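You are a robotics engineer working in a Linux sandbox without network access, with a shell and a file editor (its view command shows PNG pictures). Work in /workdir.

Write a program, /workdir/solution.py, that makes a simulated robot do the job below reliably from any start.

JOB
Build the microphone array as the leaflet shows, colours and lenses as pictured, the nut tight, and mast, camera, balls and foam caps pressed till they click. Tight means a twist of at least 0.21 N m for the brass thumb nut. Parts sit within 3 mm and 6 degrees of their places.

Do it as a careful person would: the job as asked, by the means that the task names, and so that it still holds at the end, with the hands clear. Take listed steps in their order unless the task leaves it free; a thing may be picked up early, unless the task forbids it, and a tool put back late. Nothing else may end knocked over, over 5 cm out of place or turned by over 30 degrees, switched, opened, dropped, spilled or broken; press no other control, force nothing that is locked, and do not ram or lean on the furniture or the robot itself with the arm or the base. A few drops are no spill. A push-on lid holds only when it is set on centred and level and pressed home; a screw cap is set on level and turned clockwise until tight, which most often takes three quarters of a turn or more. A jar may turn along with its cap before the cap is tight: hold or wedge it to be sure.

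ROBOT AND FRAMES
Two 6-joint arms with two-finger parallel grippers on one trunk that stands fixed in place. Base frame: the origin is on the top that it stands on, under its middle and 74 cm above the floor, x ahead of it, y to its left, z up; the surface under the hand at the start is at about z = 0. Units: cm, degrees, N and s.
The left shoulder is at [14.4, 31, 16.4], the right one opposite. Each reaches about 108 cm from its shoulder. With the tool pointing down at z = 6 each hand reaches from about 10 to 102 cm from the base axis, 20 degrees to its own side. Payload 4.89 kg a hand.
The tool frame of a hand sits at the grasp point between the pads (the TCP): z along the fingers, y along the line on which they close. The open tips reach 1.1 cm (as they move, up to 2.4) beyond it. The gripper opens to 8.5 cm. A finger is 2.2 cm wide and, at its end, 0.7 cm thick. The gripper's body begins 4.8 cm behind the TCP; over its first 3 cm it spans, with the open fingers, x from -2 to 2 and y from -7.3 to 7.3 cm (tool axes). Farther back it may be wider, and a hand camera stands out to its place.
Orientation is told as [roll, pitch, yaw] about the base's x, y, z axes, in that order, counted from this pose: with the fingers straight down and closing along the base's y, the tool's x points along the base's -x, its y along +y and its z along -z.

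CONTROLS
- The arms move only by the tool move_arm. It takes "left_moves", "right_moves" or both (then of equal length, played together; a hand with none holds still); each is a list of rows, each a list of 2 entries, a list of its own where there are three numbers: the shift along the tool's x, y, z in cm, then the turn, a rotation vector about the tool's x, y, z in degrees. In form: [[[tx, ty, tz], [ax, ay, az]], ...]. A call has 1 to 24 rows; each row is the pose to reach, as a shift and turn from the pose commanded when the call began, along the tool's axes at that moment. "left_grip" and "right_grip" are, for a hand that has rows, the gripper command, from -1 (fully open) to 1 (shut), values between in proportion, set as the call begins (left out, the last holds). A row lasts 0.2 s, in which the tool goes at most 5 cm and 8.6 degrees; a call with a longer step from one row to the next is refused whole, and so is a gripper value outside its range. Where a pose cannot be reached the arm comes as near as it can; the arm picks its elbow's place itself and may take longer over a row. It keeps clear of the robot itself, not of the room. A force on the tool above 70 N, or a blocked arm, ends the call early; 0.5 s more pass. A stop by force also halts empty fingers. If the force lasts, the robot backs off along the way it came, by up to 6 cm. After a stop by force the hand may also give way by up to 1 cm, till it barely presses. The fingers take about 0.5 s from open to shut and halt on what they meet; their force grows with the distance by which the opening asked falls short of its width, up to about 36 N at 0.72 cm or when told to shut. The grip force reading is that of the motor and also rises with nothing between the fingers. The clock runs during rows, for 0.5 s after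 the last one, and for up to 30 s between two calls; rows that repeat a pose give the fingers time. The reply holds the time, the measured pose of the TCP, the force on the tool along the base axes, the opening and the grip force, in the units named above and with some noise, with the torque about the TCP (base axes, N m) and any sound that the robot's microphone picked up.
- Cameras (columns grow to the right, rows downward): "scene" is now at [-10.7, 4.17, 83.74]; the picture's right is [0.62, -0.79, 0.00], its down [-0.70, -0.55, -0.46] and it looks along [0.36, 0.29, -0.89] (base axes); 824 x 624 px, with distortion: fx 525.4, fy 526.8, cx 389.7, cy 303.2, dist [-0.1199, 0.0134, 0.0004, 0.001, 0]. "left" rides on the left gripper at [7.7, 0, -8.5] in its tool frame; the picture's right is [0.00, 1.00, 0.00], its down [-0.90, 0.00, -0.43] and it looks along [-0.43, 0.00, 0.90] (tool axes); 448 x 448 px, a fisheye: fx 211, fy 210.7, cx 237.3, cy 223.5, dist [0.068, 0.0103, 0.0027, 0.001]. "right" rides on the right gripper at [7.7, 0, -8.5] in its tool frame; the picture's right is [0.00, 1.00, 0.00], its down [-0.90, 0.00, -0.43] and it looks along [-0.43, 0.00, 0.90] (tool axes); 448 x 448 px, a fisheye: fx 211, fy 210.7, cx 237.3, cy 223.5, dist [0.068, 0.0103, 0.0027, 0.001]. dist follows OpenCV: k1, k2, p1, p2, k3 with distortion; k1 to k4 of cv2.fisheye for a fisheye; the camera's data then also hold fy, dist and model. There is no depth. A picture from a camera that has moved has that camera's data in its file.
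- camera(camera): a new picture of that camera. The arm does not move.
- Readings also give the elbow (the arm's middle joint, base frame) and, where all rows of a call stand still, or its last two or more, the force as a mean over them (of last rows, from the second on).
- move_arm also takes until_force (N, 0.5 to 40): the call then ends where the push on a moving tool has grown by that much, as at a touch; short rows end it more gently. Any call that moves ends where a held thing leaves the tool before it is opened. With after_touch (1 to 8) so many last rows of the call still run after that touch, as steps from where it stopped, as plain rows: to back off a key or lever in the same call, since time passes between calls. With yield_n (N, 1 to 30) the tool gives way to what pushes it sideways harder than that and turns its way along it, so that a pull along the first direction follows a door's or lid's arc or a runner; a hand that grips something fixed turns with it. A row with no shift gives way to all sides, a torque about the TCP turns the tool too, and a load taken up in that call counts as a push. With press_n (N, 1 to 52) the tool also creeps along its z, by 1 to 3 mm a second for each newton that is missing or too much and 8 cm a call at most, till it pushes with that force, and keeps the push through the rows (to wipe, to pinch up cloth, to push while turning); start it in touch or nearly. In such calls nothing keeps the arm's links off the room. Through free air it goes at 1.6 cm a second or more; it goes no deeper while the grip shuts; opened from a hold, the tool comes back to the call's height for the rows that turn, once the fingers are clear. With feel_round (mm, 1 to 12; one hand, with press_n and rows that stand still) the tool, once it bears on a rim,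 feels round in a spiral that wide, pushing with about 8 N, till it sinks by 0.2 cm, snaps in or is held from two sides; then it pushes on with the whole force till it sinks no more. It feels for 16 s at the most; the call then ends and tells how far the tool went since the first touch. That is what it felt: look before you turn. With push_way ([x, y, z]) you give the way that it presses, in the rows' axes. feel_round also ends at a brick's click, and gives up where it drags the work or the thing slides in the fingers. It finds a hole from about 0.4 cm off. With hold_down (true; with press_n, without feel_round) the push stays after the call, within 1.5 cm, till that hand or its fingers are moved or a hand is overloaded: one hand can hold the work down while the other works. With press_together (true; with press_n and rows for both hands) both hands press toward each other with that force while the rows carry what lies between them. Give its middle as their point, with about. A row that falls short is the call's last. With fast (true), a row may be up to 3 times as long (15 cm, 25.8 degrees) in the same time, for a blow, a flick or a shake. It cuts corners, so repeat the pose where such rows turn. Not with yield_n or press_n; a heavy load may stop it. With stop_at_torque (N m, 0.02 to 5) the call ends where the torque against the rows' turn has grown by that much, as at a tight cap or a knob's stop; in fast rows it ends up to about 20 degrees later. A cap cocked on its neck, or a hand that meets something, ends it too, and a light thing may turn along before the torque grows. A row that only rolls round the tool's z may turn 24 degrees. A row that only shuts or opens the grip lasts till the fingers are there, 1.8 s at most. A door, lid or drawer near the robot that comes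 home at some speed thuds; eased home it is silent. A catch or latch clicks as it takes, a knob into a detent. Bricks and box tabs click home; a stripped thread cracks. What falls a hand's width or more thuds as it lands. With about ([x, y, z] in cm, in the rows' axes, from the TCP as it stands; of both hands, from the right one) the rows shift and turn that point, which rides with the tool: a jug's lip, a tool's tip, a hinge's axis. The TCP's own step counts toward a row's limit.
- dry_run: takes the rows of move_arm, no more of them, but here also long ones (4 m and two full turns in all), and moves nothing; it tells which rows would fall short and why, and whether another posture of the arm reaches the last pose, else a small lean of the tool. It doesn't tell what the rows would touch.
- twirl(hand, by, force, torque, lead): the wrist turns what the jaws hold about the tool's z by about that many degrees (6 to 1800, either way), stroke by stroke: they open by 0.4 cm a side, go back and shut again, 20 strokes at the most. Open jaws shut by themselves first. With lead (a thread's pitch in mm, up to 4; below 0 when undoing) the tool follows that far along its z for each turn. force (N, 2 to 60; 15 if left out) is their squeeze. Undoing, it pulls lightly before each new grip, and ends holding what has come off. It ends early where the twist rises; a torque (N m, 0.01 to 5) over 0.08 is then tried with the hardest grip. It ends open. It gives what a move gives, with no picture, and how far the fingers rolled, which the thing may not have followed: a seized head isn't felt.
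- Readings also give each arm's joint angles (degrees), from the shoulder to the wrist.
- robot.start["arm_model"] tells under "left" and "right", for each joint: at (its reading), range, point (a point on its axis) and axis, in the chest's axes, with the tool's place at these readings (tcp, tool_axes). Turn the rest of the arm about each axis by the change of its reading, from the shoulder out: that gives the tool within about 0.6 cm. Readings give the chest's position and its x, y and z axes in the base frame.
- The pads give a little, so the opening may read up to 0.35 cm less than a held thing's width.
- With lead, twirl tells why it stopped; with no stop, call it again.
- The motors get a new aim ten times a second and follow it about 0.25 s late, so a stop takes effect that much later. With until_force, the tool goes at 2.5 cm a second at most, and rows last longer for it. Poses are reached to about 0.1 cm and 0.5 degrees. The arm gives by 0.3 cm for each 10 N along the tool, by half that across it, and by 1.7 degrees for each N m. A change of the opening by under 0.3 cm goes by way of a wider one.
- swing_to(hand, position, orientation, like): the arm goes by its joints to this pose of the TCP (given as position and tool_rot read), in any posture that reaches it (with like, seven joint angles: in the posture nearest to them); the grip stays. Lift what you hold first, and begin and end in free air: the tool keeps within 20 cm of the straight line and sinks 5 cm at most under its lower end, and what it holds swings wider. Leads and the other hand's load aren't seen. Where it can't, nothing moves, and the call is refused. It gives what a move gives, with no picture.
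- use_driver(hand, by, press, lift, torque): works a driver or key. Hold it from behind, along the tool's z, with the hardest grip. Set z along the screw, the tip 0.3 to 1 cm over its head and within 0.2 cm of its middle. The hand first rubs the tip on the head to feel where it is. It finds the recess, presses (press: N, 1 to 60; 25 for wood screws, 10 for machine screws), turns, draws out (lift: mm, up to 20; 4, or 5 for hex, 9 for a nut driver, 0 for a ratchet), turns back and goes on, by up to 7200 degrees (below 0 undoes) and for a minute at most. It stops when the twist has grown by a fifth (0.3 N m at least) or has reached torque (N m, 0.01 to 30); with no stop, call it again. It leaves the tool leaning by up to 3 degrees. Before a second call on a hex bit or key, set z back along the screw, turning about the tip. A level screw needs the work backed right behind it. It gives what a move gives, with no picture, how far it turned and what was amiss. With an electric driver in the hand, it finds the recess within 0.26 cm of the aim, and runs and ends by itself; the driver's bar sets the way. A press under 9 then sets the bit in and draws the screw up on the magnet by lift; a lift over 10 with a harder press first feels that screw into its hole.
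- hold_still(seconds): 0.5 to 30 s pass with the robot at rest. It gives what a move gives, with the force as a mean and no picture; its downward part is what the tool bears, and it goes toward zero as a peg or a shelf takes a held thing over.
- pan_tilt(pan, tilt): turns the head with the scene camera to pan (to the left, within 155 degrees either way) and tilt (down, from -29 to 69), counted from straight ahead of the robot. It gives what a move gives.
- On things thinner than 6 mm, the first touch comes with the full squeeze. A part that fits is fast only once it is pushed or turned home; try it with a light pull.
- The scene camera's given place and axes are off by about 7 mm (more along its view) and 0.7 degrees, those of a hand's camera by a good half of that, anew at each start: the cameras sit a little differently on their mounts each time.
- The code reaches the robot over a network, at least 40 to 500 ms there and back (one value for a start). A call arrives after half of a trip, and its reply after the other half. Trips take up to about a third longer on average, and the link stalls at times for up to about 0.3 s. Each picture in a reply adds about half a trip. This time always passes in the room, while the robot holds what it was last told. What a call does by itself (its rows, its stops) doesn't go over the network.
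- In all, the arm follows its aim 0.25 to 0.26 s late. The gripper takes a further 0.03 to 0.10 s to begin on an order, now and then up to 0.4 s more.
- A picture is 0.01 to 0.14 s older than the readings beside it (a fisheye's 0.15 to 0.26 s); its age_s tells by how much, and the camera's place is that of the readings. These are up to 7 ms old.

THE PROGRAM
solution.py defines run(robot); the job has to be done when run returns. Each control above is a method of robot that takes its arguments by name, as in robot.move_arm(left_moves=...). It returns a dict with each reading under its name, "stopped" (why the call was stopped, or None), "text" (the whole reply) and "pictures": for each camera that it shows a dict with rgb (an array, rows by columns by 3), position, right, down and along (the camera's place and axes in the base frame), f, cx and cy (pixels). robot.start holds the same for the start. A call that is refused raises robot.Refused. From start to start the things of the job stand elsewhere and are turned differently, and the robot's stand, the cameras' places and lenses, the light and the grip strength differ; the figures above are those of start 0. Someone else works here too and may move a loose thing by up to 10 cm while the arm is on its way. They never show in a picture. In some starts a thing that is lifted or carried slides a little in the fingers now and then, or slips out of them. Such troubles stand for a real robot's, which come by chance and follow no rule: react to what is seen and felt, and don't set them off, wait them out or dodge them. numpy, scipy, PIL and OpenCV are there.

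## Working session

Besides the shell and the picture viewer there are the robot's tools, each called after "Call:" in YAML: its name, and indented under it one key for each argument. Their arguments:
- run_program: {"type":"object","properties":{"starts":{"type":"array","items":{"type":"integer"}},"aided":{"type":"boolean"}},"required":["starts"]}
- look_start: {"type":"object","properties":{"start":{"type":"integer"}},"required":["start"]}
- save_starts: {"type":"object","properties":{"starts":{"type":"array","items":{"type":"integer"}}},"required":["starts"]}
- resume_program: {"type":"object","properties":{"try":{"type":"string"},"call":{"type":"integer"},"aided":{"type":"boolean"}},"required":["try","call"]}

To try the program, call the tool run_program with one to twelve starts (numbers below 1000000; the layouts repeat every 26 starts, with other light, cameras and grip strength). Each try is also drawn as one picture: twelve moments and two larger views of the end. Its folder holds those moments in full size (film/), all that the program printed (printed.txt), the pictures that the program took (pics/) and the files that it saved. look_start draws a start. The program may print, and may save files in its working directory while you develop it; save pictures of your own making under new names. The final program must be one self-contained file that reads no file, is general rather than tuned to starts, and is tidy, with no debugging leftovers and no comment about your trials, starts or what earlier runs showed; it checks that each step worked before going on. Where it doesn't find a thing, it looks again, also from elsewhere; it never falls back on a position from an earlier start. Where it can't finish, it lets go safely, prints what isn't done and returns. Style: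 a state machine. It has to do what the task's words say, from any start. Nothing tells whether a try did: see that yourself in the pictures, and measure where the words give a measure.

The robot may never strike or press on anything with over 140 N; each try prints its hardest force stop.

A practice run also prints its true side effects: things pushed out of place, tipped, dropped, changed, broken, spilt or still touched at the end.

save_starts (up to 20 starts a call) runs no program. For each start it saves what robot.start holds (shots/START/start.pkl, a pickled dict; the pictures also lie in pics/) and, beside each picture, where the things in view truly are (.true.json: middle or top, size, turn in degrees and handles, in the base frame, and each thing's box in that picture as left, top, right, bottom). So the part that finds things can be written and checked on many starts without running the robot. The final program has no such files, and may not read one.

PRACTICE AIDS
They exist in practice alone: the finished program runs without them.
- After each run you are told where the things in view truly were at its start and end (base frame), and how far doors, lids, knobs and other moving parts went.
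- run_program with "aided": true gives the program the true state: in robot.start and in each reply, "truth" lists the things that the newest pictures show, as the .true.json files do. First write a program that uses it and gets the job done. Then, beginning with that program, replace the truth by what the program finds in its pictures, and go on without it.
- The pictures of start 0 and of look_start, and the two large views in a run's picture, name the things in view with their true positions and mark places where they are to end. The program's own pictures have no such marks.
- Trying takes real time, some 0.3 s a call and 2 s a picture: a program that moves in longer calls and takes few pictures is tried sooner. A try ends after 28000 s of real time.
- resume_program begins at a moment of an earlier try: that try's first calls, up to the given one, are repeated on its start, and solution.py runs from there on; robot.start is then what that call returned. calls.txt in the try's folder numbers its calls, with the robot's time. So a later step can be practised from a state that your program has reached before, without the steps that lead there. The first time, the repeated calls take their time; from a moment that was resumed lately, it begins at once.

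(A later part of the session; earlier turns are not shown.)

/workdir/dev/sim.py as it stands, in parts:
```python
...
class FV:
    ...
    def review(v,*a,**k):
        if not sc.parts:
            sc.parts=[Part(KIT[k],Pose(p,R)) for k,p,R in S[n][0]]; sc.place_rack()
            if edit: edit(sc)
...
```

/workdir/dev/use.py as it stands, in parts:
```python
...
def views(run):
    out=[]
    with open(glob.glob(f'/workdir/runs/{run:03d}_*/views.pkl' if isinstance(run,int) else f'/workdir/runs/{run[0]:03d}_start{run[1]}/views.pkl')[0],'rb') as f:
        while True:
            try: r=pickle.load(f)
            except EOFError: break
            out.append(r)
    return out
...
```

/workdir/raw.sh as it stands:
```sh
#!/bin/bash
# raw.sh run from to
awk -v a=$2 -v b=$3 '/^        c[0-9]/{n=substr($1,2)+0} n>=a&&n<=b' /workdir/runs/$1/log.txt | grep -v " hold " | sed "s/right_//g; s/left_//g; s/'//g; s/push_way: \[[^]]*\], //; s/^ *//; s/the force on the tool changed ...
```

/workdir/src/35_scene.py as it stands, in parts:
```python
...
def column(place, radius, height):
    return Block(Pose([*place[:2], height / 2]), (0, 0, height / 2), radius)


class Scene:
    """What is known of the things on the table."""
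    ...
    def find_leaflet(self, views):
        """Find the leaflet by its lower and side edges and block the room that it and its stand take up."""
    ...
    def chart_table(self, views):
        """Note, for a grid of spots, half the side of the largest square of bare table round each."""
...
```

Call:
run_program:
  starts: [32,30,33,34,35,36,39,40,42,43,44,45]
  aided: true

```text
start 32: the simulator could not run this start; take another

start 30: the program ran to its end; ended at 1373 s after 638 calls; force stops 0; side effects: none; picture: runs/033_start30/film.png
truly, at the start (base frame, cm): array base middle [23.3, 37.9, 3.4], turned -89.0 degrees; white cross middle [23.6, 61.1, 0.4], turned -3.0 degrees; rubber mount middle [24.7, 24.9, 0.9], turned -88.0 degrees; red pencil microphone middle [31.3, 15.8, 3.7], turned -87.0 degrees; rubber mount middle [25.5, 20.3, 0.9], turned -90.0 degrees; yellow pencil microphone middle [30.7, 26.1, 3.7], turned -87.0 degrees; rubber mount middle [24.7, 15.6, 0.9], turned -94.0 degrees; green pencil microphone middle [31.6, 10.6, 3.7], turned -87.0 degrees; rubber mount middle [23.6, 6.0, 0.9], turned -90.0 degrees; blue pencil microphone middle [31.0, 20.9, 3.7], turned -87.0 degrees; square mast middle [10.4, 61.9, 5.3], turned -120.0 degrees; brass thumb nut middle [16.7, 75.9, 0.8], turned -118.0 degrees; stereo camera middle [40.9, 64.7, 1.7], turned -94.0 degrees; round foam cap middle [9.8, 27.8, 1.9], turned -116.0 degrees; round foam cap middle [18.6, 24.8, 1.9], turned -109.0 degrees; round foam cap middle [12.5, 20.9, 1.9], turned -69.0 degrees
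truly, at the end (base frame, cm): array base middle [46.5, -5.4, 3.4], turned -90.0 degrees; white cross middle [46.5, -5.4, 10.1], turned -91.0 degrees; rubber mount middle [53.0, -12.0, 10.6], turned -91.0 degrees; red pencil microphone middle [39.9, 1.3, 11.8], turned -88.0 degrees; rubber mount middle [53.1, 1.1, 10.6], turned -33.0 degrees; yellow pencil microphone middle [39.9, -12.0, 11.8], turned 92.0 degrees; rubber mount middle [39.8, -12.0, 10.6], turned 104.0 degrees; green pencil microphone middle [53.0, -12.0, 11.8], turned -85.0 degrees; rubber mount middle [39.9, 1.3, 10.6], turned -60.0 degrees; blue pencil microphone middle [53.1, 1.2, 11.8], turned -116.0 degrees; square mast middle [46.5, -5.4, 6.5], turned 89.0 degrees; brass thumb nut middle [46.5, -5.4, 11.3], turned 89.0 degrees; stereo camera middle [41.0, -5.4, 3.4], turned -90.0 degrees; round foam cap middle [39.9, 1.3, 14.8], turned -133.0 degrees; round foam cap middle [53.1, 1.2, 14.8], turned -139.0 degrees; round foam cap middle [53.0, -12.0, 14.8], turned 80.0 degrees
take: the fingers did not get hold of the base

start 33: the program ran to its end; ended at 1501 s after 740 calls; force stops 0; side effects: none; picture: runs/033_start33/film.png
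truly, at the start (base frame, cm): array base middle [24.4, 39.4, 3.4], turned -99.0 degrees; white cross middle [21.9, 58.9, 0.4], turned 0.0 degrees; rubber mount middle [26.3, 25.3, 0.9], turned -90.0 degrees; red pencil microphone middle [31.9, 12.2, 3.7], turned -93.0 degrees; rubber mount middle [24.7, 20.2, 0.9], turned -88.0 degrees; yellow pencil microphone middle [32.4, 22.6, 3.7], turned -93.0 degrees; rubber mount middle [25.5, 14.9, 0.9], turned -93.0 degrees; green pencil microphone middle [31.7, 7.0, 3.7], turned -93.0 degrees; rubber mount middle [12.7, 12.4, 0.9], turned -70.0 degrees; blue pencil microphone middle [32.2, 17.4, 3.7], turned -93.0 degrees; square mast middle [12.9, 74.5, 5.3], turned -84.0 degrees; brass thumb nut middle [22.8, 73.6, 0.8], turned -107.0 degrees; stereo camera middle [38.2, 71.6, 1.7], turned -128.0 degrees; round foam cap middle [19.7, 26.4, 1.9], turned -67.0 degrees; round foam cap middle [19.7, 19.8, 1.9], turned -72.0 degrees; round foam cap middle [17.7, 14.8, 1.9], turned -94.0 degrees
truly, at the end (base frame, cm): array base middle [47.1, -3.1, 3.4], turned -89.0 degrees; white cross middle [47.1, -3.1, 10.1], turned -89.0 degrees; rubber mount middle [40.5, -9.8, 10.6], turned -90.0 degrees; red pencil microphone middle [40.4, 3.3, 11.8], turned -92.0 degrees; rubber mount middle [53.7, -9.7, 10.6], turned 31.0 degrees; yellow pencil microphone middle [40.5, -9.8, 11.8], turned 88.0 degrees; rubber mount middle [53.6, 3.6, 10.6], turned -89.0 degrees; green pencil microphone middle [53.7, -9.7, 11.8], turned -92.0 degrees; rubber mount middle [40.4, 3.4, 10.6], turned -120.0 degrees; blue pencil microphone middle [53.5, 3.6, 11.8], turned -123.0 degrees; square mast middle [47.1, -3.1, 6.5], turned -179.0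 degrees; brass thumb nut middle [47.1, -3.1, 11.3], turned 115.0 degrees; stereo camera middle [41.6, -3.2, 3.4], turned -90.0 degrees; round foam cap middle [40.4, 3.3, 14.8], turned -67.0 degrees; round foam cap middle [40.5, -9.8, 14.8], turned 108.0 degrees; round foam cap middle [53.7, -9.7, 14.8], turned -135.0 degrees
carry: the left arm stopped short: stopped in row 3 (left hand): the held thing left the tool; the commanded pose is now the measured one

start 34: the program ran to its end; ended at 573 s after 383 calls; force stops 0; side effects: none; picture: runs/033_start34/film.png
truly, at the start (base frame, cm): array base middle [24.1, 39.3, 3.4], turned -78.0 degrees; white cross middle [21.0, 59.6, 0.4], turned 9.0 degrees; rubber mount middle [26.7, 26.4, 0.9], turned -90.0 degrees; red pencil microphone middle [35.4, 14.4, 3.7], turned -123.0 degrees; rubber mount middle [24.9, 19.6, 0.9], turned -95.0 degrees; yellow pencil microphone middle [41.0, 23.1, 3.7], turned -123.0 degrees; rubber mount middle [13.7, 17.0, 0.9], turned -124.0 degrees; green pencil microphone middle [32.6, 10.0, 3.7], turned -123.0 degrees; rubber mount middle [26.1, 6.2, 0.9], turned -93.0 degrees; blue pencil microphone middle [38.2, 18.8, 3.7], turned -123.0 degrees; square mast middle [18.3, 72.7, 5.3], turned -116.0 degrees; brass thumb nut middle [23.8, 78.1, 0.8], turned -84.0 degrees; stereo camera middle [36.0, 78.8, 1.7], turned -65.0 degrees; round foam cap middle [8.8, 31.2, 1.9], turned -123.0 degrees; round foam cap middle [7.8, 22.6, 1.9], turned -124.0 degrees; round foam cap middle [19.0, 21.8, 1.9], turned -89.0 degrees
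truly, at the end (base frame, cm): array base middle [46.8, -2.6, 3.4], turned -90.0 degrees; white cross middle [21.0, 59.6, 0.4], turned 9.0 degrees; rubber mount middle [26.7, 26.4, 0.9], turned -90.0 degrees; red pencil microphone middle [35.4, 14.4, 3.7], turned -123.0 degrees; rubber mount middle [24.9, 19.6, 0.9], turned -95.0 degrees; yellow pencil microphone middle [41.0, 23.1, 3.7], turned -123.0 degrees; rubber mount middle [13.7, 17.0, 0.9], turned -124.0 degrees; green pencil microphone middle [32.6, 10.0, 3.7], turned -123.0 degrees; rubber mount middle [26.1, 6.2, 0.9], turned -93.0 degrees; blue pencil microphone middle [38.2, 18.8, 3.7], turned -123.0 degrees; square mast middle [46.8, -2.6, 6.5], turned 90.0 degrees; brass thumb nut middle [23.8, 78.1, 0.8], turned -84.0 degrees; stereo camera middle [41.3, -2.6, 3.4], turned -90.0 degrees; round foam cap middle [8.8, 31.2, 1.9], turned -123.0 degrees; round foam cap middle [7.8, 22.6, 1.9], turned -124.0 degrees; round foam cap middle [19.0, 21.8, 1.9], turned -89.0 degrees
approach: there is no way to take the cross
approach: there is no way to take the cross
approach: there is no way to take the cross
approach: there is no way to take the cross
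approach: there is no way to take the cross
approach: there is no way to take the cross
approach: there is no way to take the cross
approach: there is no way to take the cross
Not done: fitting the cross, fitting the nut, fitting the mount, fitting the mount, fitting the mount, fitting the mount, fitting the red microphone, fitting the yellow microphone, fitting the green microphone, fitting the blue microphone, fitting the cap, fitting the cap, fitting the cap, fitting the cap

start 35: the program did not end by itself; ended at 181 s after 120 calls; force stops 0; side effects: none; picture: runs/033_start35/film.png
truly, at the start (base frame, cm): array base middle [25.9, 41.4, 3.4], turned -82.0 degrees; white cross middle [27.5, 60.2, 0.4], turned 0.0 degrees; rubber mount middle [13.5, 27.4, 0.9], turned -59.0 degrees; red pencil microphone middle [36.1, 17.3, 3.7], turned -81.0 degrees; rubber mount middle [26.4, 20.5, 0.9], turned -95.0 degrees; yellow pencil microphone middle [34.5, 27.5, 3.7], turned -81.0 degrees; rubber mount middle [25.5, 15.7, 0.9], turned -96.0 degrees; green pencil microphone middle [36.9, 12.1, 3.7], turned -81.0 degrees; rubber mount middle [28.3, 6.8, 0.9], turned -88.0 degrees; blue pencil microphone middle [35.3, 22.4, 3.7], turned -81.0 degrees; square mast middle [10.4, 60.0, 5.3], turned -121.0 degrees; brass thumb nut middle [22.9, 77.7, 0.8], turned -113.0 degrees; stereo camera middle [29.2, 75.7, 1.7], turned -88.0 degrees; round foam cap middle [22.9, 28.2, 1.9], turned -104.0 degrees; round foam cap middle [17.2, 21.4, 1.9], turned -116.0 degrees; round foam cap middle [5.9, 22.1, 1.9], turned -119.0 degrees
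truly, at the end (base frame, cm): array base middle [25.9, 41.4, 3.4], turned -82.0 degrees; white cross middle [27.5, 60.2, 0.4], turned 0.0 degrees; rubber mount middle [13.5, 27.4, 0.9], turned -59.0 degrees; red pencil microphone middle [36.1, 17.3, 3.7], turned -81.0 degrees; rubber mount middle [26.4, 20.5, 0.9], turned -95.0 degrees; yellow pencil microphone middle [34.5, 27.5, 3.7], turned -81.0 degrees; rubber mount middle [25.5, 15.7, 0.9], turned -96.0 degrees; green pencil microphone middle [36.9, 12.1, 3.7], turned -81.0 degrees; rubber mount middle [28.3, 6.8, 0.9], turned -88.0 degrees; blue pencil microphone middle [35.3, 22.4, 3.7], turned -81.0 degrees; square mast middle [10.4, 60.0, 5.3], turned -121.0 degrees; brass thumb nut middle [22.9, 77.7, 0.8], turned -113.0 degrees; stereo camera middle [29.2, 75.7, 1.7], turned -88.0 degrees; round foam cap middle [22.9, 28.2, 1.9], turned -104.0 degrees; round foam cap middle [17.2, 21.4, 1.9], turned -116.0 degrees; round foam cap middle [5.9, 22.1, 1.9], turned -119.0 degrees

start 36: the simulator could not run this start; take another

start 39: the program ran to its end; ended at 1411 s after 656 calls; force stops 0; side effects: none; picture: runs/033_start39/film.png
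truly, at the start (base frame, cm): array base middle [21.9, 40.0, 3.4], turned -65.0 degrees; white cross middle [25.6, 60.0, 0.4], turned 1.0 degrees; rubber mount middle [24.6, 26.3, 0.9], turned -83.0 degrees; red pencil microphone middle [32.8, 13.0, 3.7], turned -80.0 degrees; rubber mount middle [24.2, 19.6, 0.9], turned -98.0 degrees; yellow pencil microphone middle [31.0, 23.2, 3.7], turned -80.0 degrees; rubber mount middle [23.9, 13.3, 0.9], turned -82.0 degrees; green pencil microphone middle [33.7, 7.9, 3.7], turned -80.0 degrees; rubber mount middle [25.3, 7.2, 0.9], turned -84.0 degrees; blue pencil microphone middle [31.9, 18.1, 3.7], turned -80.0 degrees; square mast middle [8.6, 70.2, 5.3], turned -88.0 degrees; brass thumb nut middle [23.1, 74.2, 0.8], turned -77.0 degrees; stereo camera middle [32.3, 79.4, 1.7], turned -113.0 degrees; round foam cap middle [15.1, 25.5, 1.9], turned -102.0 degrees; round foam cap middle [16.9, 19.7, 1.9], turned -87.0 degrees; round foam cap middle [9.6, 17.0, 1.9], turned -99.0 degrees
truly, at the end (base frame, cm): array base middle [46.6, -5.3, 3.4], turned -90.0 degrees; white cross middle [46.6, -5.3, 10.1], turned -90.0 degrees; rubber mount middle [53.1, -11.9, 10.6], turned -88.0 degrees; red pencil microphone middle [40.1, 1.3, 11.8], turned -97.0 degrees; rubber mount middle [53.3, 1.3, 10.6], turned -59.0 degrees; yellow pencil microphone middle [40.0, -11.9, 11.8], turned -22.0 degrees; rubber mount middle [40.1, 1.3, 10.6], turned -64.0 degrees; green pencil microphone middle [53.1, -11.9, 11.8], turned -171.0 degrees; rubber mount middle [40.0, -11.9, 10.6], turned 8.0 degrees; blue pencil microphone middle [53.3, 1.3, 11.8], turned -113.0 degrees; square mast middle [46.6, -5.3, 6.5], turned 90.0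 degrees; brass thumb nut middle [46.6, -5.3, 11.3], turned 145.0 degrees; stereo camera middle [41.1, -5.2, 3.4], turned -90.0 degrees; round foam cap middle [40.1, 1.3, 14.8], turned -134.0 degrees; round foam cap middle [40.0, -11.9, 14.8], turned -43.0 degrees; round foam cap middle [53.3, 1.3, 14.8], turned -145.0 degrees
sight: the base is not where it was

start 40: the program ran to its end; ended at 1277 s after 684 calls; force stops 0; side effects: none; picture: runs/033_start40/film.png
truly, at the start (base frame, cm): array base middle [27.9, 40.0, 3.4], turned -66.0 degrees; white cross middle [19.7, 60.0, 0.4], turned -1.0 degrees; rubber mount middle [23.9, 25.6, 0.9], turned -95.0 degrees; red pencil microphone middle [33.3, 13.7, 3.7], turned -84.0 degrees; rubber mount middle [24.3, 18.9, 0.9], turned -96.0 degrees; yellow pencil microphone middle [32.3, 24.0, 3.7], turned -84.0 degrees; rubber mount middle [25.9, 14.0, 0.9], turned -80.0 degrees; green pencil microphone middle [33.8, 8.5, 3.7], turned -84.0 degrees; rubber mount middle [25.7, 7.6, 0.9], turned -94.0 degrees; blue pencil microphone middle [32.8, 18.8, 3.7], turned -84.0 degrees; square mast middle [16.7, 72.8, 5.3], turned -75.0 degrees; brass thumb nut middle [27.7, 77.2, 0.8], turned -98.0 degrees; stereo camera middle [35.0, 67.4, 1.7], turned -120.0 degrees; round foam cap middle [10.2, 30.7, 1.9], turned -82.0 degrees; round foam cap middle [16.0, 21.5, 1.9], turned -101.0 degrees; round foam cap middle [14.5, 14.9, 1.9], turned -66.0 degrees
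truly, at the end (base frame, cm): array base middle [48.4, -2.1, 3.4], turned -90.0 degrees; white cross middle [48.4, -2.1, 10.1], turned -90.0 degrees; rubber mount middle [41.7, 4.4, 10.6], turned -79.0 degrees; red pencil microphone middle [41.7, 4.5, 11.8], turned -83.0 degrees; rubber mount middle [55.1, -8.7, 10.6], turned 88.0 degrees; rubber mount middle [55.0, 4.5, 10.6], turned -30.0 degrees; green pencil microphone middle [55.0, -8.7, 11.8], turned -98.0 degrees; rubber mount middle [41.8, -8.7, 10.6], turned -78.0 degrees; blue pencil microphone middle [55.0, 4.4, 11.8], turned -9.0 degrees; square mast middle [48.4, -2.1, 6.5], turned -180.0 degrees; brass thumb nut middle [48.4, -2.1, 11.3], turned 141.0 degrees; stereo camera middle [42.9, -2.1, 3.4], turned -89.0 degrees; round foam cap middle [55.0, 4.4, 14.8], turned -126.0 degrees; round foam cap middle [41.9, -8.8, 14.8], turned -57.0 degrees; round foam cap middle [55.0, -8.7, 14.8], turned 102.0 degrees; round foam cap middle [41.7, 4.5, 14.8], turned -51.0 degrees
take: the fingers did not get hold of the cross
approach: there is no way to take the cap

start 42: the program ran to its end; ended at 1352 s after 874 calls; force stops 0; side effects: none; picture: runs/033_start42/film.png
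truly, at the start (base frame, cm): array base middle [25.7, 42.0, 3.4], turned -96.0 degrees; white cross middle [26.7, 60.1, 0.4], turned 0.0 degrees; rubber mount middle [24.8, 28.0, 0.9], turned -91.0 degrees; red pencil microphone middle [32.5, 17.5, 3.7], turned -85.0 degrees; rubber mount middle [13.6, 21.1, 0.9], turned -51.0 degrees; yellow pencil microphone middle [31.7, 27.8, 3.7], turned -85.0 degrees; rubber mount middle [26.0, 22.9, 0.9], turned -88.0 degrees; green pencil microphone middle [33.0, 12.3, 3.7], turned -85.0 degrees; rubber mount middle [24.9, 6.4, 0.9], turned -71.0 degrees; blue pencil microphone middle [32.1, 22.7, 3.7], turned -85.0 degrees; square mast middle [11.8, 73.0, 5.3], turned -95.0 degrees; brass thumb nut middle [37.9, 73.8, 0.8], turned -98.0 degrees; stereo camera middle [29.3, 73.2, 1.7], turned -63.0 degrees; round foam cap middle [20.1, 26.1, 1.9], turned -96.0 degrees; round foam cap middle [8.4, 31.9, 1.9], turned -75.0 degrees; round foam cap middle [21.7, 13.6, 1.9], turned -117.0 degrees
truly, at the end (base frame, cm): array base middle [46.6, -5.7, 3.4], turned -90.0 degrees; white cross middle [46.6, -5.7, 10.1], turned -90.0 degrees; rubber mount middle [53.1, -12.4, 10.6], turned -150.0 degrees; red pencil microphone middle [40.0, 1.0, 11.8], turned -86.0 degrees; rubber mount middle [39.9, -12.2, 10.6], turned 25.0 degrees; yellow pencil microphone middle [39.9, -12.2, 11.8], turned 94.0 degrees; rubber mount middle [53.2, 0.9, 10.6], turned -41.0 degrees; green pencil microphone middle [53.1, -12.4, 11.8], turned -85.0 degrees; rubber mount middle [40.0, 1.0, 10.6], turned -40.0 degrees; blue pencil microphone middle [53.2, 0.9, 11.8], turned -115.0 degrees; square mast middle [46.6, -5.7, 6.5], turned 90.0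 degrees; brass thumb nut middle [46.6, -5.7, 11.3], turned 139.0 degrees; stereo camera middle [41.1, -5.7, 3.4], turned -90.0 degrees; round foam cap middle [39.9, -12.2, 14.8], turned -52.0 degrees; round foam cap middle [8.4, 31.9, 1.9], turned -75.0 degrees; round foam cap middle [40.0, 1.0, 14.8], turned -117.0 degrees
approach: there is no way to take the cap
approach: there is no way to take the cap
approach: there is no way to take the cap
approach: there is no way to take the cap
approach: there is no way to take the cap
approach: there is no way to take the cap
approach: there is no way to take the cap
approach: there is no way to take the cap
Not done: fitting the cap

start 43: the program ran to its end; ended at 1281 s after 648 calls; force stops 0; side effects: none; picture: runs/033_start43/film.png
truly, at the start (base frame, cm): array base middle [23.1, 42.0, 3.4], turned -85.0 degrees; white cross middle [26.0, 60.0, 0.4], turned 0.0 degrees; rubber mount middle [25.1, 30.5, 0.9], turned -104.0 degrees; red pencil microphone middle [35.4, 21.5, 3.7], turned -89.0 degrees; rubber mount middle [14.1, 23.7, 0.9], turned -76.0 degrees; yellow pencil microphone middle [35.3, 31.9, 3.7], turned -89.0 degrees; rubber mount middle [29.1, 17.8, 0.9], turned -85.0 degrees; green pencil microphone middle [35.5, 16.3, 3.7], turned -89.0 degrees; rubber mount middle [13.8, 15.1, 0.9], turned -126.0 degrees; blue pencil microphone middle [35.3, 26.7, 3.7], turned -89.0 degrees; square mast middle [15.2, 66.5, 5.3], turned -90.0 degrees; brass thumb nut middle [14.8, 72.6, 0.8], turned -61.0 degrees; stereo camera middle [34.6, 73.3, 1.7], turned -117.0 degrees; round foam cap middle [22.9, 24.8, 1.9], turned -90.0 degrees; round foam cap middle [11.0, 31.5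, 1.9], turned -125.0 degrees; round foam cap middle [25.4, 12.1, 1.9], turned -85.0 degrees
truly, at the end (base frame, cm): array base middle [56.0, -2.3, 3.4], turned -90.0 degrees; white cross middle [56.0, -2.3, 10.1], turned -91.0 degrees; rubber mount middle [62.4, -9.0, 10.6], turned -74.0 degrees; red pencil microphone middle [49.4, 4.4, 11.8], turned -90.0 degrees; rubber mount middle [49.4, 4.4, 10.6], turned -79.0 degrees; yellow pencil microphone middle [49.3, -8.8, 11.8], turned 90.0 degrees; rubber mount middle [62.6, 4.2, 10.6], turned -37.0 degrees; green pencil microphone middle [62.4, -8.9, 11.8], turned -91.0 degrees; rubber mount middle [49.3, -8.8, 10.6], turned -45.0 degrees; blue pencil microphone middle [62.6, 4.2, 11.8], turned -121.0 degrees; square mast middle [56.0, -2.3, 6.5], turned 179.0 degrees; brass thumb nut middle [56.0, -2.3, 11.3], turned 147.0 degrees; stereo camera middle [50.5, -2.3, 3.4], turned -91.0 degrees; round foam cap middle [49.3, -8.8, 14.8], turned -46.0 degrees; round foam cap middle [62.6, 4.2, 14.8], turned -170.0 degrees; round foam cap middle [49.4, 4.4, 14.8], turned -85.0 degrees

start 44: the simulator could not run this start; take another

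start 45: the program ran to its end; ended at 1324 s after 728 calls; force stops 0; side effects: none; picture: runs/033_start45/film.png
truly, at the start (base frame, cm): array base middle [24.4, 39.6, 3.4], turned -109.0 degrees; white cross middle [29.5, 60.6, 0.4], turned -6.0 degrees; rubber mount middle [32.4, 24.4, 0.9], turned -90.0 degrees; red pencil microphone middle [40.9, 28.2, 3.7], turned -92.0 degrees; rubber mount middle [24.8, 22.2, 0.9], turned -76.0 degrees; yellow pencil microphone middle [41.4, 38.6, 3.7], turned -92.0 degrees; rubber mount middle [35.2, 15.6, 0.9], turned -61.0 degrees; green pencil microphone middle [40.7, 23.0, 3.7], turned -92.0 degrees; rubber mount middle [37.6, 8.3, 0.9], turned -62.0 degrees; blue pencil microphone middle [41.2, 33.4, 3.7], turned -92.0 degrees; square mast middle [11.9, 68.0, 5.3], turned -96.0 degrees; brass thumb nut middle [17.0, 60.8, 0.8], turned -79.0 degrees; stereo camera middle [35.8, 76.0, 1.7], turned -81.0 degrees; round foam cap middle [17.5, 25.9, 1.9], turned -86.0 degrees; round foam cap middle [10.1, 22.0, 1.9], turned -127.0 degrees; round foam cap middle [13.4, 13.2, 1.9], turned -68.0 degrees
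truly, at the end (base frame, cm): array base middle [47.8, -5.1, 3.4], turned -90.0 degrees; white cross middle [47.7, -5.1, 10.1], turned -90.0 degrees; rubber mount middle [41.1, -11.7, 10.6], turned -1.0 degrees; red pencil microphone middle [41.1, 1.6, 11.8], turned -94.0 degrees; rubber mount middle [41.2, 1.6, 10.6], turned -46.0 degrees; yellow pencil microphone middle [41.1, -11.8, 11.8], turned 87.0 degrees; rubber mount middle [54.4, 1.5, 10.6], turned -19.0 degrees; green pencil microphone middle [54.4, -11.8, 11.8], turned -93.0 degrees; rubber mount middle [54.3, -11.7, 10.6], turned -19.0 degrees; blue pencil microphone middle [54.4, 1.5, 11.8], turned -122.0 degrees; square mast middle [47.8, -5.1, 6.5], turned 90.0 degrees; brass thumb nut middle [47.8, -5.1, 11.3], turned 97.0 degrees; stereo camera middle [42.3, -5.1, 3.4], turned -90.0 degrees; round foam cap middle [54.4, 1.5, 14.8], turned -133.0 degrees; round foam cap middle [54.4, -11.8, 14.8], turned 22.0 degrees; round foam cap middle [41.1, -11.8, 14.8], turned -24.0 degrees
```

```bash
cd /workdir; ls runs | grep 033; for s in 30 33 34 35 40 42; do echo "== $s"; ./lg.sh 033_start$s 250 60 | grep -n "!!!\|RELAY\|SEARCH\|FINISH\|GET_B" | head -14; done; tail -5 runs/033_start35/log.txt | cut -c1-250; cat runs/033_start35/printed.txt | tail; tail -3 runs/033_start35/calls.txt
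```

```text
033_start30
033_start32
033_start33
033_start34
033_start35
033_start36
033_start39
033_start40
033_start42
033_start43
033_start44
033_start45
== 30
1: GET_BEARINGS TAKE_STOCK cal  0.0099 cal  0.0095 station [46.74 -5.35  0.  ] lacking []
2:#118 [base] right t158.7 w293 p22 |s .76 |t !!! Trouble('the fingers did not get hold of the base') RECOVER SEARCH
23:#636 FINISH  right t1366.1 c636 w2750 p151
== 33
1: GET_BEARINGS TAKE_STOCK cal  0.0077 cal  0.0079 station [47.21 -3.16  0.  ] lacking []
8:#294 [cross] left t516.4 w1482 p94 lean20 RELAY |s .84 |t .56 <left the tool> !!! Trouble('the left arm stopped short: stopped in row 3 (left hand): the held thing left the tool; the comma RECOVER SEARCH v52TB[-0.08, 0.23, -0.0]t0 v53TB[-0.08, 0.23, 
9:#332 [cross] left t572.1 w1547 p96 lean20 RELAY |s .87 |t v56TB[0.11, 0.21, -0.0]t0 .46 SET_DOWN .83
24:#738 FINISH  right t1494.4 c738 w2847 p163
== 34
1: GET_BEARINGS TAKE_STOCK cal , 0.011 cal  0.0102 station [47.09 -2.55  0.  ] lacking []
8:#285 [cross] left t498.9 w1528 p89 !!! Trouble('there is no way to take the cross') RECOVER
9:#297 [cross] left t507.4 w1541 p91 !!! Trouble('there is no way to take the cross') RECOVER
10:#309 [cross] left t515.5 w1553 p94 !!! Trouble('there is no way to take the cross') RECOVER
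11:#321 [cross] left t524.1 w1566 p96 !!! Trouble('there is no way to take the cross') RECOVER
12:#333 [cross] left t532.3 w1580 p98 !!! Trouble('there is no way to take the cross') RECOVER
13:#345 [cross] left t540.7 w1595 p100 !!! Trouble('there is no way to take the cross') RECOVER
14:#357 [cross] left t547.6 w1606 p102 !!! Trouble('there is no way to take the cross') RECOVER
15:#369 [cross] left t556.4 w1620 p105 !!! Trouble('there is no way to take the cross') FINISH  left t556.4 c380 w1630 p107
== 35
1: GET_BEARINGS TAKE_STOCK cal  0.0090 cal  0.0090 station [47.66 -3.71  0.  ] lacking []
== 40
1: GET_BEARINGS TAKE_STOCK cal  0.0086 cal  0.0071 station [48.59 -2.12  0.  ] lacking []
8:#277 [cross] left t446.6 w1475 p90 lean20 RELAY |s .86 |t !!! Trouble('the fingers did not get hold of the cross') RECOVER SEARCH
22:#645 [cap] right t1227.2 w2610 p149 !!! Trouble('there is no way to take the cap') RECOVER
24:#682 FINISH  right t1271.5 c682 w2679 p152
== 42
1: GET_BEARINGS TAKE_STOCK cal  0.0097 cal , 0.010 station [46.66 -5.68  0.  ] lacking []
21:#608 [cap] right t1234.8 w2586 p144 !!! Trouble('there is no way to take the cap') RECOVER
22:#649 [cap] right t1252.0 w2621 p147 !!! Trouble('there is no way to take the cap') RECOVER
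23:#690 [cap] left t1277.0 w2664 p149 !!! Trouble('there is no way to take the cap') RECOVER
24:#712 [cap] right t1285.8 w2682 p151 !!! Trouble('there is no way to take the cap') RECOVER
25:#753 [cap] left t1302.8 w2720 p153 !!! Trouble('there is no way to take the cap') RECOVER
26:#773 [cap] right t1311.2 w2741 p155 !!! Trouble('there is no way to take the cap') RECOVER
27:#814 [cap] left t1328.2 w2775 p157 !!! Trouble('there is no way to take the cap') RECOVER
28:#834 [cap] right t1336.9 w2794 p159 !!! Trouble('there is no way to take the cap') FINISH  right t1336.9 c874 w2829 p160
      cpu 2.5
      station [47.66 -3.71  0.  ] lacking []
   SNAP 119
choose [base] right t162.8 c119 w307 p21
approach [base] right t162.8 c119 w308 p21
118 162.8 s hold_still
119 163.0 s camera
120 180.8 s dry_run
```

```bash
cd /workdir && for s in 32 36 44 35; do echo "== $s"; ls -la runs/033_start$s | tail -n +4; tail -3 runs/033_start$s/log.txt | cut -c1-200; tail -2 runs/033_start$s/calls.txt; done; grep -v "^ " runs/033_start30/log.txt | sed -n 1,16p; free -m; cat /sys/fs/cgroup/memory.max /sys/fs/cgroup/memory.events 2>/dev/null
```

```text
== 32
drwxr-xr-x  2 agent agent    4096 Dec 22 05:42 .link
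-rw-r--r--  1 agent agent   10068 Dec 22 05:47 log.txt
drwxr-xr-x  2 agent agent    4096 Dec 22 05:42 pics
-rw-r--r--  1 agent agent       0 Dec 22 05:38 printed.txt
-rw-r--r--  1 agent agent   94064 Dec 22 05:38 solution.py
-rw-r--r--  1 agent agent 2336117 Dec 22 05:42 views.pkl
        c120 hold {'seconds': 0.6} t153.2 [27.99, 38.04, 21.98] [-0.1, -0.1, -79.9] F [0.2, -0.7, 0.1] w 8.51 0.1 M [-0.02, 0.03, 0.0] 
      cpu 39.0
choose_station [base] right t153.2 c121 w506 p41
== 36
drwxr-xr-x  2 agent agent    4096 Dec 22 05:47 .link
-rw-r--r--  1 agent agent    9643 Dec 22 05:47 log.txt
drwxr-xr-x  2 agent agent    4096 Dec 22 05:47 pics
-rw-r--r--  1 agent agent       0 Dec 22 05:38 printed.txt
-rw-r--r--  1 agent agent   94064 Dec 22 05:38 solution.py
-rw-r--r--  1 agent agent 2541697 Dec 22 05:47 views.pkl
        c114 hold {'seconds': 0.6} t157.6 [30.99, 33.97, 22.12] [0.3, 0.2, 0.4] F [0.2, -0.2, 0.3] w 8.54 0.0 M [0.01, 0.0, -0.02] 
        c117 move {'right_moves': 12, 'right_grip': -1.0} t182.9 [27.96, 38.07, 22.02] [0.2, -0.1, -80.2] F [-0.1, 0.7, -0.3] w 8.54 0.1 M [0.02, 0.01, -0.01] 
        c118 hold {'seconds': 0.6} t184.2 [27.96, 38.06, 22.03] [0.2, -0.1, -80.1] F [0.2, 0.7, 0.6] w 8.54 0.1 M [-0.03, 0.0, -0.02] 
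== 44
drwxr-xr-x  2 agent agent    4096 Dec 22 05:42 .link
-rw-r--r--  1 agent agent    9894 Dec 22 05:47 log.txt
drwxr-xr-x  2 agent agent    4096 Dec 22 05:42 pics
-rw-r--r--  1 agent agent       0 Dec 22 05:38 printed.txt
-rw-r--r--  1 agent agent   94064 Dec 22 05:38 solution.py
-rw-r--r--  1 agent agent 2340992 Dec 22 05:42 views.pkl
        c119 hold {'seconds': 0.6} t159.6 [27.95, 38.09, 21.9] [-0.1, 0.3, -79.8] F [-0.1, 0.3, 0.2] w 8.53 0.1 M [-0.01, 0.0, -0.02] 
      cpu 36.3
choose_station [base] right t159.6 c120 w504 p38
== 35
-rw-r--r--  1 agent agent    2307 Jan  1  1970 calls.txt
drwxr-xr-x  2 agent agent    4096 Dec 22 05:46 film
-rw-r--r--  1 agent agent 1553398 Jan  1  1970 film.png
-rw-r--r--  1 agent agent    9898 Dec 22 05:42 log.txt
drwxr-xr-x  2 agent agent    4096 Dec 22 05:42 pics
-rw-r--r--  1 agent agent       0 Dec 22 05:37 printed.txt
-rw-r--r--  1 agent agent  309023 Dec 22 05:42 snaps.pkl
-rw-r--r--  1 agent agent   94064 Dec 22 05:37 solution.py
-rw-r--r--  1 agent agent 2505933 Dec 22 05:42 views.pkl
   SNAP 119
choose [base] right t162.8 c119 w307 p21
approach [base] right t162.8 c119 w308 p21
119 163.0 s camera
120 180.8 s dry_run
get_bearings [base] right t0.0 c0 w0 p1
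take_stock [base] left t30.5 c22 w44 p2
choose_station [base] right t158.7 c118 w283 p19
choose [base] right t158.7 c118 w293 p22
approach [base] right t158.7 c118 w293 p22
sight [base] right t181.1 c122 w310 p22
take [base] right t182.4 c124 w543 p43
recover [base] right t188.1 c126 w549 p43
search [base] right t190.4 c127 w552 p43
choose [base] right t245.3 c140 w1192 p76
approach [base] right t245.3 c140 w1192 p76
sight [base] right t253.5 c144 w1198 p76
take [base] right t254.9 c146 w1201 p77
lift [base] right t263.8 c150 w1211 p77
carry [base] right t269.4 c152 w1217 p77
set_down [base] right t288.4 c158 w1242 p77
               total        used        free      shared  buff/cache   available
Mem:            3987         444        3411          13         392        3542
Swap:              0           0           0tail: cannot open 'runs/033_start32/calls.txt' for reading: No such file or directory
tail: cannot open 'runs/033_start36/calls.txt' for reading: No such file or directory
tail: cannot open 'runs/033_start44/calls.txt' for reading: No such file or directory
```

```bash
cd /workdir && cat > dev/t32.py <<'E'
import resource
from dev.t5 import *
rss=lambda: resource.getrusage(0).ru_maxrss//1024
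print('import',rss())
V=[mk(r) for r in views((33,30))[4:26]]; print('views',rss())
sc=Scene([column((6,42),7.5,3),column((6,42),6.3,22.5),column((6,-42),6.3,22.5),column((0,0),5,80)])
vs=[v for v in V if v.eye[2]>28]; print(len(vs)); t=time.time()
sc.find_leaflet(vs); print('leaflet',rss(),time.time()-t); sc.review(vs); print('review',rss(),time.time()-t); sc.chart_table(vs); print(rss(),len(sc.parts))
E
OMP_NUM_THREADS=1 python3 -m dev.t32; cat src/20_calib.py; ./raw.sh 033_start30 121 127 260;  ./raw.sh 033_start40 277 300 260 | grep -A8 "^sight"; ./raw.sh 033_start33 296 312 260
```

```text
import 95
views 172
16
leaflet 323 1.0689914226531982
review 389 13.05307388305664
389 20
# ---------------------------------------------------------------- calibrating a hand camera on the table's grain


def grid_points(corner, shape, cell, height=0.0):
    """Points of a level grid whose rows run along x and whose columns run along y."""
    x, y = np.meshgrid(np.arange(shape[0]), np.arange(shape[1]), indexing="ij")
    return np.stack([corner[0] + x * cell, corner[1] + y * cell, np.full(x.shape, height)], -1)


def grain_matches(views, span):
    """Pairs of pixels, in two views each, that show the same patch of the table."""
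    cell, half = 0.125, 18
    eyes = np.array([view.eye[:2] for view in views])
    corner = eyes.min(0) - 14
    points = grid_points(corner, ((np.ptp(eyes, axis=0) + 28) / cell).astype(int), cell)
    maps = []
    for view in views:
        pixels = view.project(points)
        grey = np.log(view.sample(view.rgb, pixels)[..., 1:].sum(-1) + 10)
        grain = cv2.GaussianBlur(grey, (0, 0), 0.8) - cv2.GaussianBlur(grey, (0, 0), 5)
        bare = (view.sample(view.tones.wood * view.clear, pixels) > 0.5).astype(np.uint8)
        bare &= np.linalg.norm(points[..., :2] - view.eye[:2], axis=-1) < 1.1 * view.eye[2]
        maps.append((grain, cv2.erode(bare, np.ones((2 * half + 7,) * 2, np.uint8), borderValue=0)))
    matches, wide = [], half + span
    for first, second in itertools.combinations(range(len(views)), 2):
        shared = (maps[first][1] & maps[second][1])[wide:-wide:half, wide:-wide:half]
        spots = np.argwhere(shared) * half + wide
        for row, col in spots[:: 1 + len(spots) // 60]:
            patch = maps[first][0][row - half : row + half + 1, col - half : col + half + 1]
            area = maps[second][0][row - wide : row + wide + 1, col - wide : col + wide + 1]
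            likeness = cv2.matchTemplate(area, patch, cv2.TM_CCOEFF_NORMED)
            peak = np.array(np.unravel_index(likeness.argmax(), likeness.shape))
            if likeness.max() < 0.55 or peak.min() < 1 or peak.max() > 2 * span - 1:
                continue
            c = likeness[peak[0] - 1 : peak[0] + 2, peak[1] - 1 : peak[1] + 2].astype(float)
            skew = (c[0, 2] + c[2, 0] - c[0, 0] - c[2, 2]) / 4
            curve = np.array([[2 * c[1, 1] - c[0, 1] - c[2, 1], skew], [skew, 2 * c[1, 1] - c[1, 0] - c[1, 2]]])
            if np.linalg.det(curve) < 1e-9:
                continue
            fine = np.linalg.solve(curve, [c[2, 1] - c[0, 1], c[1, 2] - c[1, 0]]) / 2
            if np.abs(fine).max() < 1.5:
                spot = points[row, col]
                twin = spot + np.r_[(peak - span + fine) * cell, 0]
                trust = np.linalg.cholesky(curve / np.trace(curve)).T
                matches.append(((first, second), (views[first].project(spot), views[second].project(twin)), trust))
    return matches


def calibrate(views, mounting):
    """The mounting error under which the table looks the same in all views, and the misfit left in cm."""
    misfit = np.inf
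    for span, scatter in ((13, 0.08), (6, 0.03), (3, 0.02)):
        for view in views:
            view.remount(mounting)
        matches = grain_matches(views, span)
        if len(matches) < 40:
            return mounting, np.inf
        which, pixels, trust = (np.array(part) for part in zip(*matches))
        local = views[0].rays(pixels) @ views[0].camera.R

        def misses(guess):
            cameras = [view.told * Pose().nudged(guess) for view in views]
            eyes = np.array([camera.p for camera in cameras])[which]
            rays = np.einsum("nkij,nkj->nki", np.array([camera.R for camera in cameras])[which], local)
            spots = eyes[..., :2] - rays[..., :2] * eyes[..., 2:] / rays[..., 2:]
            return np.r_[np.einsum("nij,nj->ni", trust, spots[:, 0] - spots[:, 1]).ravel(), 0.01 * guess]

        solved = optimize.least_squares(misses, mounting, loss="cauchy", f_scale=scatter)
        mounting, misfit = solved.x, float(np.median(np.linalg.norm(solved.fun[:-6].reshape(-1, 2), axis=1)))
    for view in views:
        view.remount(mounting)
    return mounting, misfit


c121 move {moves: 12, grip: -1.0} t180.1 [23.41, 35.63, 12.83] [0.3, -0.2, 1.6] F [-0.1, 0.4, 0.4] w 8.52 0.1 M [0.0, -0.02, -0.03] 
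c122 move {moves: 2, grip: -1.0} t181.1 [23.4, 35.67, 10.38] [0.1, 0.2, 1.5] F [-0.4, 0.0, 0.8] w 8.52 0.0 M [0.01, 0.02, -0.01] 
grip [23.41 35.62  2.67] y1.6 t180.0 cost 0.25 open 8.5 relay False part [23.34 38.07  0.  ] y-88.4 t0.0
sight [base] right t181.1 c122 w310 p22
view 26 tb [-0.04 -0.17  0.07] yaw -89.0 tilt 0
fit BASE (0, 1, 5) sup 0.76 n633 change [-0.    0.01  0.    0.    0.   -0.05]
cpu 21.2
take [base] right t182.4 c124 w543 p43
c125 move {until_force: 6, moves: 17} t186.2 [23.44, 35.64, 4.73] [0.1, 0.2, 1.5] F [-1.1, -0.2, -0.2] w 8.52 0.0 M [0.01, 0.02, 0.0] [stopped in row 14 : touch
c126 move {moves: 1, grip: -1.0} t188.1 [23.41, 35.6, 4.74] [-0.4, -0.1, 1.5] F [0.9, 0.6, -0.5] w 8.52 0.0 M [0.0, 0.01, 0.02] 
recover [base] right t188.1 c126 w549 p43
c127 move {moves: 7} t190.4 [23.39, 35.61, 10.72] [-0.3, -0.1, 1.5] F [-0.4, 0.1, -0.2] w 8.52 0.1 M [-0.01, -0.01, -0.01] 
search [base] right t190.4 c127 w552 p43
sight [cross] left t457.3 c290 w1488 p91
view 49 tb [-0.11  0.04 -0.  ] yaw -1.0 tilt 0
fit CROSS (0, 1, 5) sup 0.86 n473 change [-0.06 -0.02  0.    0.    0.   -0.04]
take [cross] left t458.7 c292 w1492 p91
c293 move {moves: 1} t460.2 [19.8, 60.48, 9.04] [-0.1, 20.0, 89.2] F [-0.2, 0.1, 0.3] w 6.25 0.0 M [-0.01, 0.0, -0.03] 
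c294 move {until_force: 6, moves: 14} t463.8 [19.66, 60.5, 2.46] [0.2, 19.7, 89.3] F [0.5, 0.5, -0.4] w 6.25 0.1 M [0.0, 0.01, 0.02] 
c295 move {moves: 1, grip: 1.0} t465.3 [19.74, 60.53, 2.91] [0.4, 20.0, 89.3] F [0.7, -2.1, 15.6] w 0.72 24.0 M [-0.08, 0.01, -0.03] 
c296 move {moves: 1, grip: -0.4494117647058824} t467.1 [19.73, 60.51, 2.91] [0.3, 20.1, 89.3] F [-0.5, -0.7, -0.6] w 6.21 0.1 M [-0.01, -0.01, 0.02] 
recover [cross] left t467.1 c296 w1501 p91
c306 move {moves: 11, grip: -0.4494117647058824} t526.6 [33.55, 33.16, 14.14] [-0.2, 6.1, 28.2] F [0.4, 0.4, -0.7] w 6.19 0.1 M [-0.02, 0.04, 0.01] 
c307 move {moves: 11, grip: -0.4494117647058824} t529.7 [21.71, 59.16, 9.1] [0.0, 20.0, 89.9] F [0.2, 0.0, 0.1] w 6.19 0.0 M [0.0, 0.0, 0.01] 
grip [21.84 59.5   2.57] y89.8 t160.0 cost 2.74 open 6.16 relay True part [21.83 58.94  0.  ] y-0.2 t0.0
sight [cross] left t529.7 c307 w1497 p95
view 50 tb [ 0.07 -0.04 -0.  ] yaw 0.0 tilt 0
fit CROSS (0, 1, 5) sup 0.84 n464 change [-0.02 -0.08  0.    0.    0.    0.01]
take [cross] left t531.3 c309 w1500 p95
c310 move {moves: 1} t533.2 [21.76, 59.47, 9.13] [0.0, 19.5, 90.2] F [0.2, 0.4, -0.1] w 6.27 0.1 M [-0.01, -0.01, 0.0] 
c311 move {until_force: 6, moves: 15} t537.2 [21.96, 59.55, 2.5] [-0.2, 20.4, 89.6] F [-0.4, -0.5, -0.8] w 6.2 0.0 M [0.03, -0.02, 0.01] 
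c312 move {moves: 1} t538.4 [21.76, 59.4, 2.53] [0.3, 20.1, 89.8] F [0.6, 1.0, -1.0] w 6.2 0.2 M [-0.03, 0.01, -0.02] 
```

```bash
cd /workdir && grep -A40 "SNAP 285" runs/033_start34/log.txt | cut -c1-200 | head -30; grep -A60 "SNAP 608" runs/033_start42/log.txt | cut -c1-200 | uniq -c | head -30;  grep -A60 "SNAP 690" runs/033_start42/log.txt | cut -c1-200 | uniq -c | head -30
```

```text
   SNAP 285
choose [cross] left t498.9 c285 w1528 p89
approach [cross] left t498.9 c285 w1528 p89
   !!! Trouble('there is no way to take the cross')
      cpu 2.3
recover [cross] left t498.9 c296 w1538 p91
        c297 move {'left_moves': 1} t507.4 [46.73, -2.62, 16.34] [0.1, -0.1, -90.1] F [-0.5, 0.6, 0.3] w 2.99 0.0 M [-0.02, 0.02, -0.02] 
   SNAP 297
choose [cross] left t507.4 c297 w1540 p91
approach [cross] left t507.4 c297 w1541 p91
   !!! Trouble('there is no way to take the cross')
      cpu 2.2
recover [cross] left t507.4 c308 w1550 p93
        c309 move {'left_moves': 1} t515.5 [46.73, -2.62, 16.34] [0.1, -0.1, -90.1] F [-0.2, -0.3, 0.0] w 2.99 0.0 M [-0.02, -0.02, 0.0] 
   SNAP 309
choose [cross] left t515.5 c309 w1553 p93
approach [cross] left t515.5 c309 w1553 p94
   !!! Trouble('there is no way to take the cross')
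      cpu 2.3
recover [cross] left t515.5 c320 w1564 p96
        c321 move {'left_moves': 1} t524.1 [46.73, -2.62, 16.34] [0.1, -0.1, -90.1] F [-0.2, 0.5, 0.8] w 2.99 0.0 M [0.0, 0.04, -0.01] 
   SNAP 321
choose [cross] left t524.1 c321 w1566 p96
approach [cross] left t524.1 c321 w1566 p96
   !!! Trouble('there is no way to take the cross')
      cpu 2.3
recover [cross] left t524.1 c332 w1577 p98
        c333 move {'left_moves': 1} t532.3 [46.73, -2.62, 16.34] [0.1, -0.1, -90.1] F [-0.3, -1.0, -0.7] w 2.99 0.1 M [0.0, -0.01, 0.0] 
   SNAP 333
choose [cross] left t532.3 c333 w1580 p98
      1    SNAP 608
      1 choose [cap] right t1234.8 c608 w2584 p143
      1 approach [cap] right t1234.8 c608 w2586 p144
      1         dry (row 24: the arm would meet the other arm; short by 9.4 cm and 0.0 degrees; no clear posture reaches the last pose from here)
      1         dry (row 24: the arm would meet the other arm; short by 9.0 cm and 0.0 degrees; no clear posture reaches the last pose from here)
      2         dry (row 24: the arm would meet the other arm; short by 9.7 cm and 0.0 degrees; no clear posture reaches the last pose from here)
      1         dry (row 24: the arm would meet the robot's body; short by 6.5 cm and 0.0 degrees; no clear posture reaches the last pose from here)
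      1         dry (row 24: the arm would meet the robot's body; short by 6.7 cm and 0.0 degrees; no clear posture reaches the last pose from here; i
      1         dry (row 24: the arm would meet the robot's body; short by 6.8 cm and 0.0 degrees; no clear posture reaches the last pose from here)
      1         dry (row 24: the arm would meet the other arm; short by 13.7 cm and 0.0 degrees; no clear posture reaches the last pose from here)
      1         dry (row 24: the arm would meet the robot's body; short by 6.7 cm and 0.0 degrees; no clear posture reaches the last pose from here)
      1         dry (row 24: the arm would meet the robot's body; short by 6.6 cm and 0.0 degrees; another posture of the arm reaches the last pose)
      1         dry (row 24: the arm would meet the robot's body; short by 6.5 cm and 0.0 degrees; another posture of the arm reaches the last pose)
      1         dry (row 24: the arm would meet the robot's body; short by 6.8 cm and 0.0 degrees; no clear posture reaches the last pose from here)
      2         dry (row 24: the arm would meet the robot's body; short by 6.9 cm and 0.0 degrees; no clear posture reaches the last pose from here)
      1         dry (row 24: the arm would meet the other arm; short by 15.0 cm and 0.0 degrees; no clear posture reaches the last pose from here)
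      1         dry (row 24: the arm would meet the robot's body; short by 7.1 cm and 0.0 degrees; no clear posture reaches the last pose from here)
      1         dry (row 24: the arm would meet the robot's body; short by 6.3 cm and 0.0 degrees; another posture of the arm reaches the last pose)
      1         dry (row 24: the arm would meet the robot's body; short by 6.5 cm and 0.0 degrees; another posture of the arm reaches the last pose)
      1         dry (row 24: the arm would meet the robot's body; short by 7.1 cm and 0.0 degrees; no clear posture reaches the last pose from here)
      1         dry (row 24: the arm would meet the robot's body; short by 7.1 cm and 0.0 degrees; no clear posture reaches the last pose from here; i
      1         dry (row 24: the arm would meet the robot's body; short by 7.0 cm and 0.0 degrees; no clear posture reaches the last pose from here; i
      1         dry (row 24: the arm would meet the other arm; short by 17.6 cm and 0.0 degrees; no clear posture reaches the last pose from here)
      1         dry (row 24: the arm would meet the robot's body; short by 6.9 cm and 0.0 degrees; no clear posture reaches the last pose from here; i
      1         dry (row 24: the arm would meet the other arm; short by 17.5 cm and 0.0 degrees; no clear posture reaches the last pose from here)
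      1         dry (row 24: the arm would meet the robot's body; short by 6.4 cm and 0.0 degrees; another posture of the arm reaches the last pose)
      1         dry (row 24: the arm would meet the robot's body; short by 7.4 cm and 0.0 degrees; no clear posture reaches the last pose from here)
      1         dry (row 24: the arm would meet the robot's body; short by 7.2 cm and 0.0 degrees; no clear posture reaches the last pose from here)
      1         dry (row 24: the arm would meet the robot's body; short by 7.3 cm and 0.0 degrees; no clear posture reaches the last pose from here)
      1         dry (row 24: the arm would meet the robot's body; short by 7.3 cm and 0.0 degrees; another posture of the arm reaches the last pose)
      1    SNAP 690
      1 choose [cap] right t1270.9 c690 w2658 p148
      1         c692 move {'right_moves': 17} t1277.0 [30.03, -55.03, 48.05] [0.1, -0.2, 0.2] F [0.0, 0.0, -0.1] w 3.88 0.1 M [0.01, 0.01, 0.04] 
      1 approach [cap] left t1277.0 c692 w2664 p149
      1         dry (row 24: the arm would meet the robot's body; short by 6.4 cm and 0.0 degrees; another posture of the arm reaches the last pose)
      1         dry (row 24: the arm would meet the robot's body; short by 17.7 cm and 0.0 degrees; no clear posture reaches the last pose from here)
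      1         dry (row 24: the arm would meet the robot's body; short by 18.4 cm and 0.0 degrees; another posture of the arm reaches the last pose)
      1         dry (row 24: the arm would meet the robot's body; short by 6.5 cm and 0.0 degrees; another posture of the arm reaches the last pose)
      1         dry (row 24: the arm would meet the robot's body; short by 6.6 cm and 0.0 degrees; another posture of the arm reaches the last pose)
      1         dry (row 24: the arm would meet the robot's body; short by 18.1 cm and 0.0 degrees; another posture of the arm reaches the last pose)
      1         dry (row 24: the arm would meet the robot's body; short by 17.7 cm and 0.0 degrees; no clear posture reaches the last pose from here)
      1         dry (row 24: the arm would meet the robot's body; short by 17.0 cm and 0.0 degrees; another posture of the arm reaches the last pose)
      1         dry (row 24: the arm would meet the robot's body; short by 16.1 cm and 0.0 degrees; another posture of the arm reaches the last pose)
      1         dry (row 24: the arm would meet the robot's body; short by 18.9 cm and 0.0 degrees; no clear posture reaches the last pose from here)
      1         dry (row 23: the arm would meet the robot's body; short by 1.1 cm and 1.0 degrees; no clear posture reaches the last pose from here)
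      1         dry (row 24: the arm would meet the robot's body; short by 17.7 cm and 0.0 degrees; another posture of the arm reaches the last pose)
      1         dry (row 24: the arm would meet the robot's body; short by 18.9 cm and 0.0 degrees; no clear posture reaches the last pose from here)
      1         dry (row 24: the arm would meet the robot's body; short by 19.6 cm and 0.0 degrees; no clear posture reaches the last pose from here)
      1         dry (row 23: the arm would meet the robot's body; short by 0.9 cm and 0.0 degrees; no clear posture reaches the last pose from here)
      1         dry (row 24: the arm would meet the robot's body; short by 17.8 cm and 0.0 degrees; no clear posture reaches the last pose from here)
      1         dry (row 22: the arm would meet the robot's body; short by 1.2 cm and 1.0 degrees; no clear posture reaches the last pose from here)
      1         dry (row 22: the arm would meet the robot's body; short by 0.8 cm and 1.0 degrees; no clear posture reaches the last pose from here)
      1         dry (row 22: the arm would meet the robot's body; short by 0.7 cm and 0.0 degrees; no clear posture reaches the last pose from here)
      1    !!! Trouble('there is no way to take the cap')
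      1 recover [cap] left t1277.0 c711 w2680 p150
      1         c712 move {'left_moves': 1} t1285.8 [-2.08, 85.68, 48.36] [-0.1, -0.3, 130.0] F [-0.3, 0.5, 1.0] w 3.93 0.1 M [0.03, -0.04, 0.03] 
      1    SNAP 712
      1 choose [cap] left t1285.8 c712 w2681 p150
      1 approach [cap] right t1285.8 c712 w2682 p151
      1         dry (row 24: the arm would meet the other arm; short by 9.4 cm and 0.0 degrees; no clear posture reaches the last pose from here)
```

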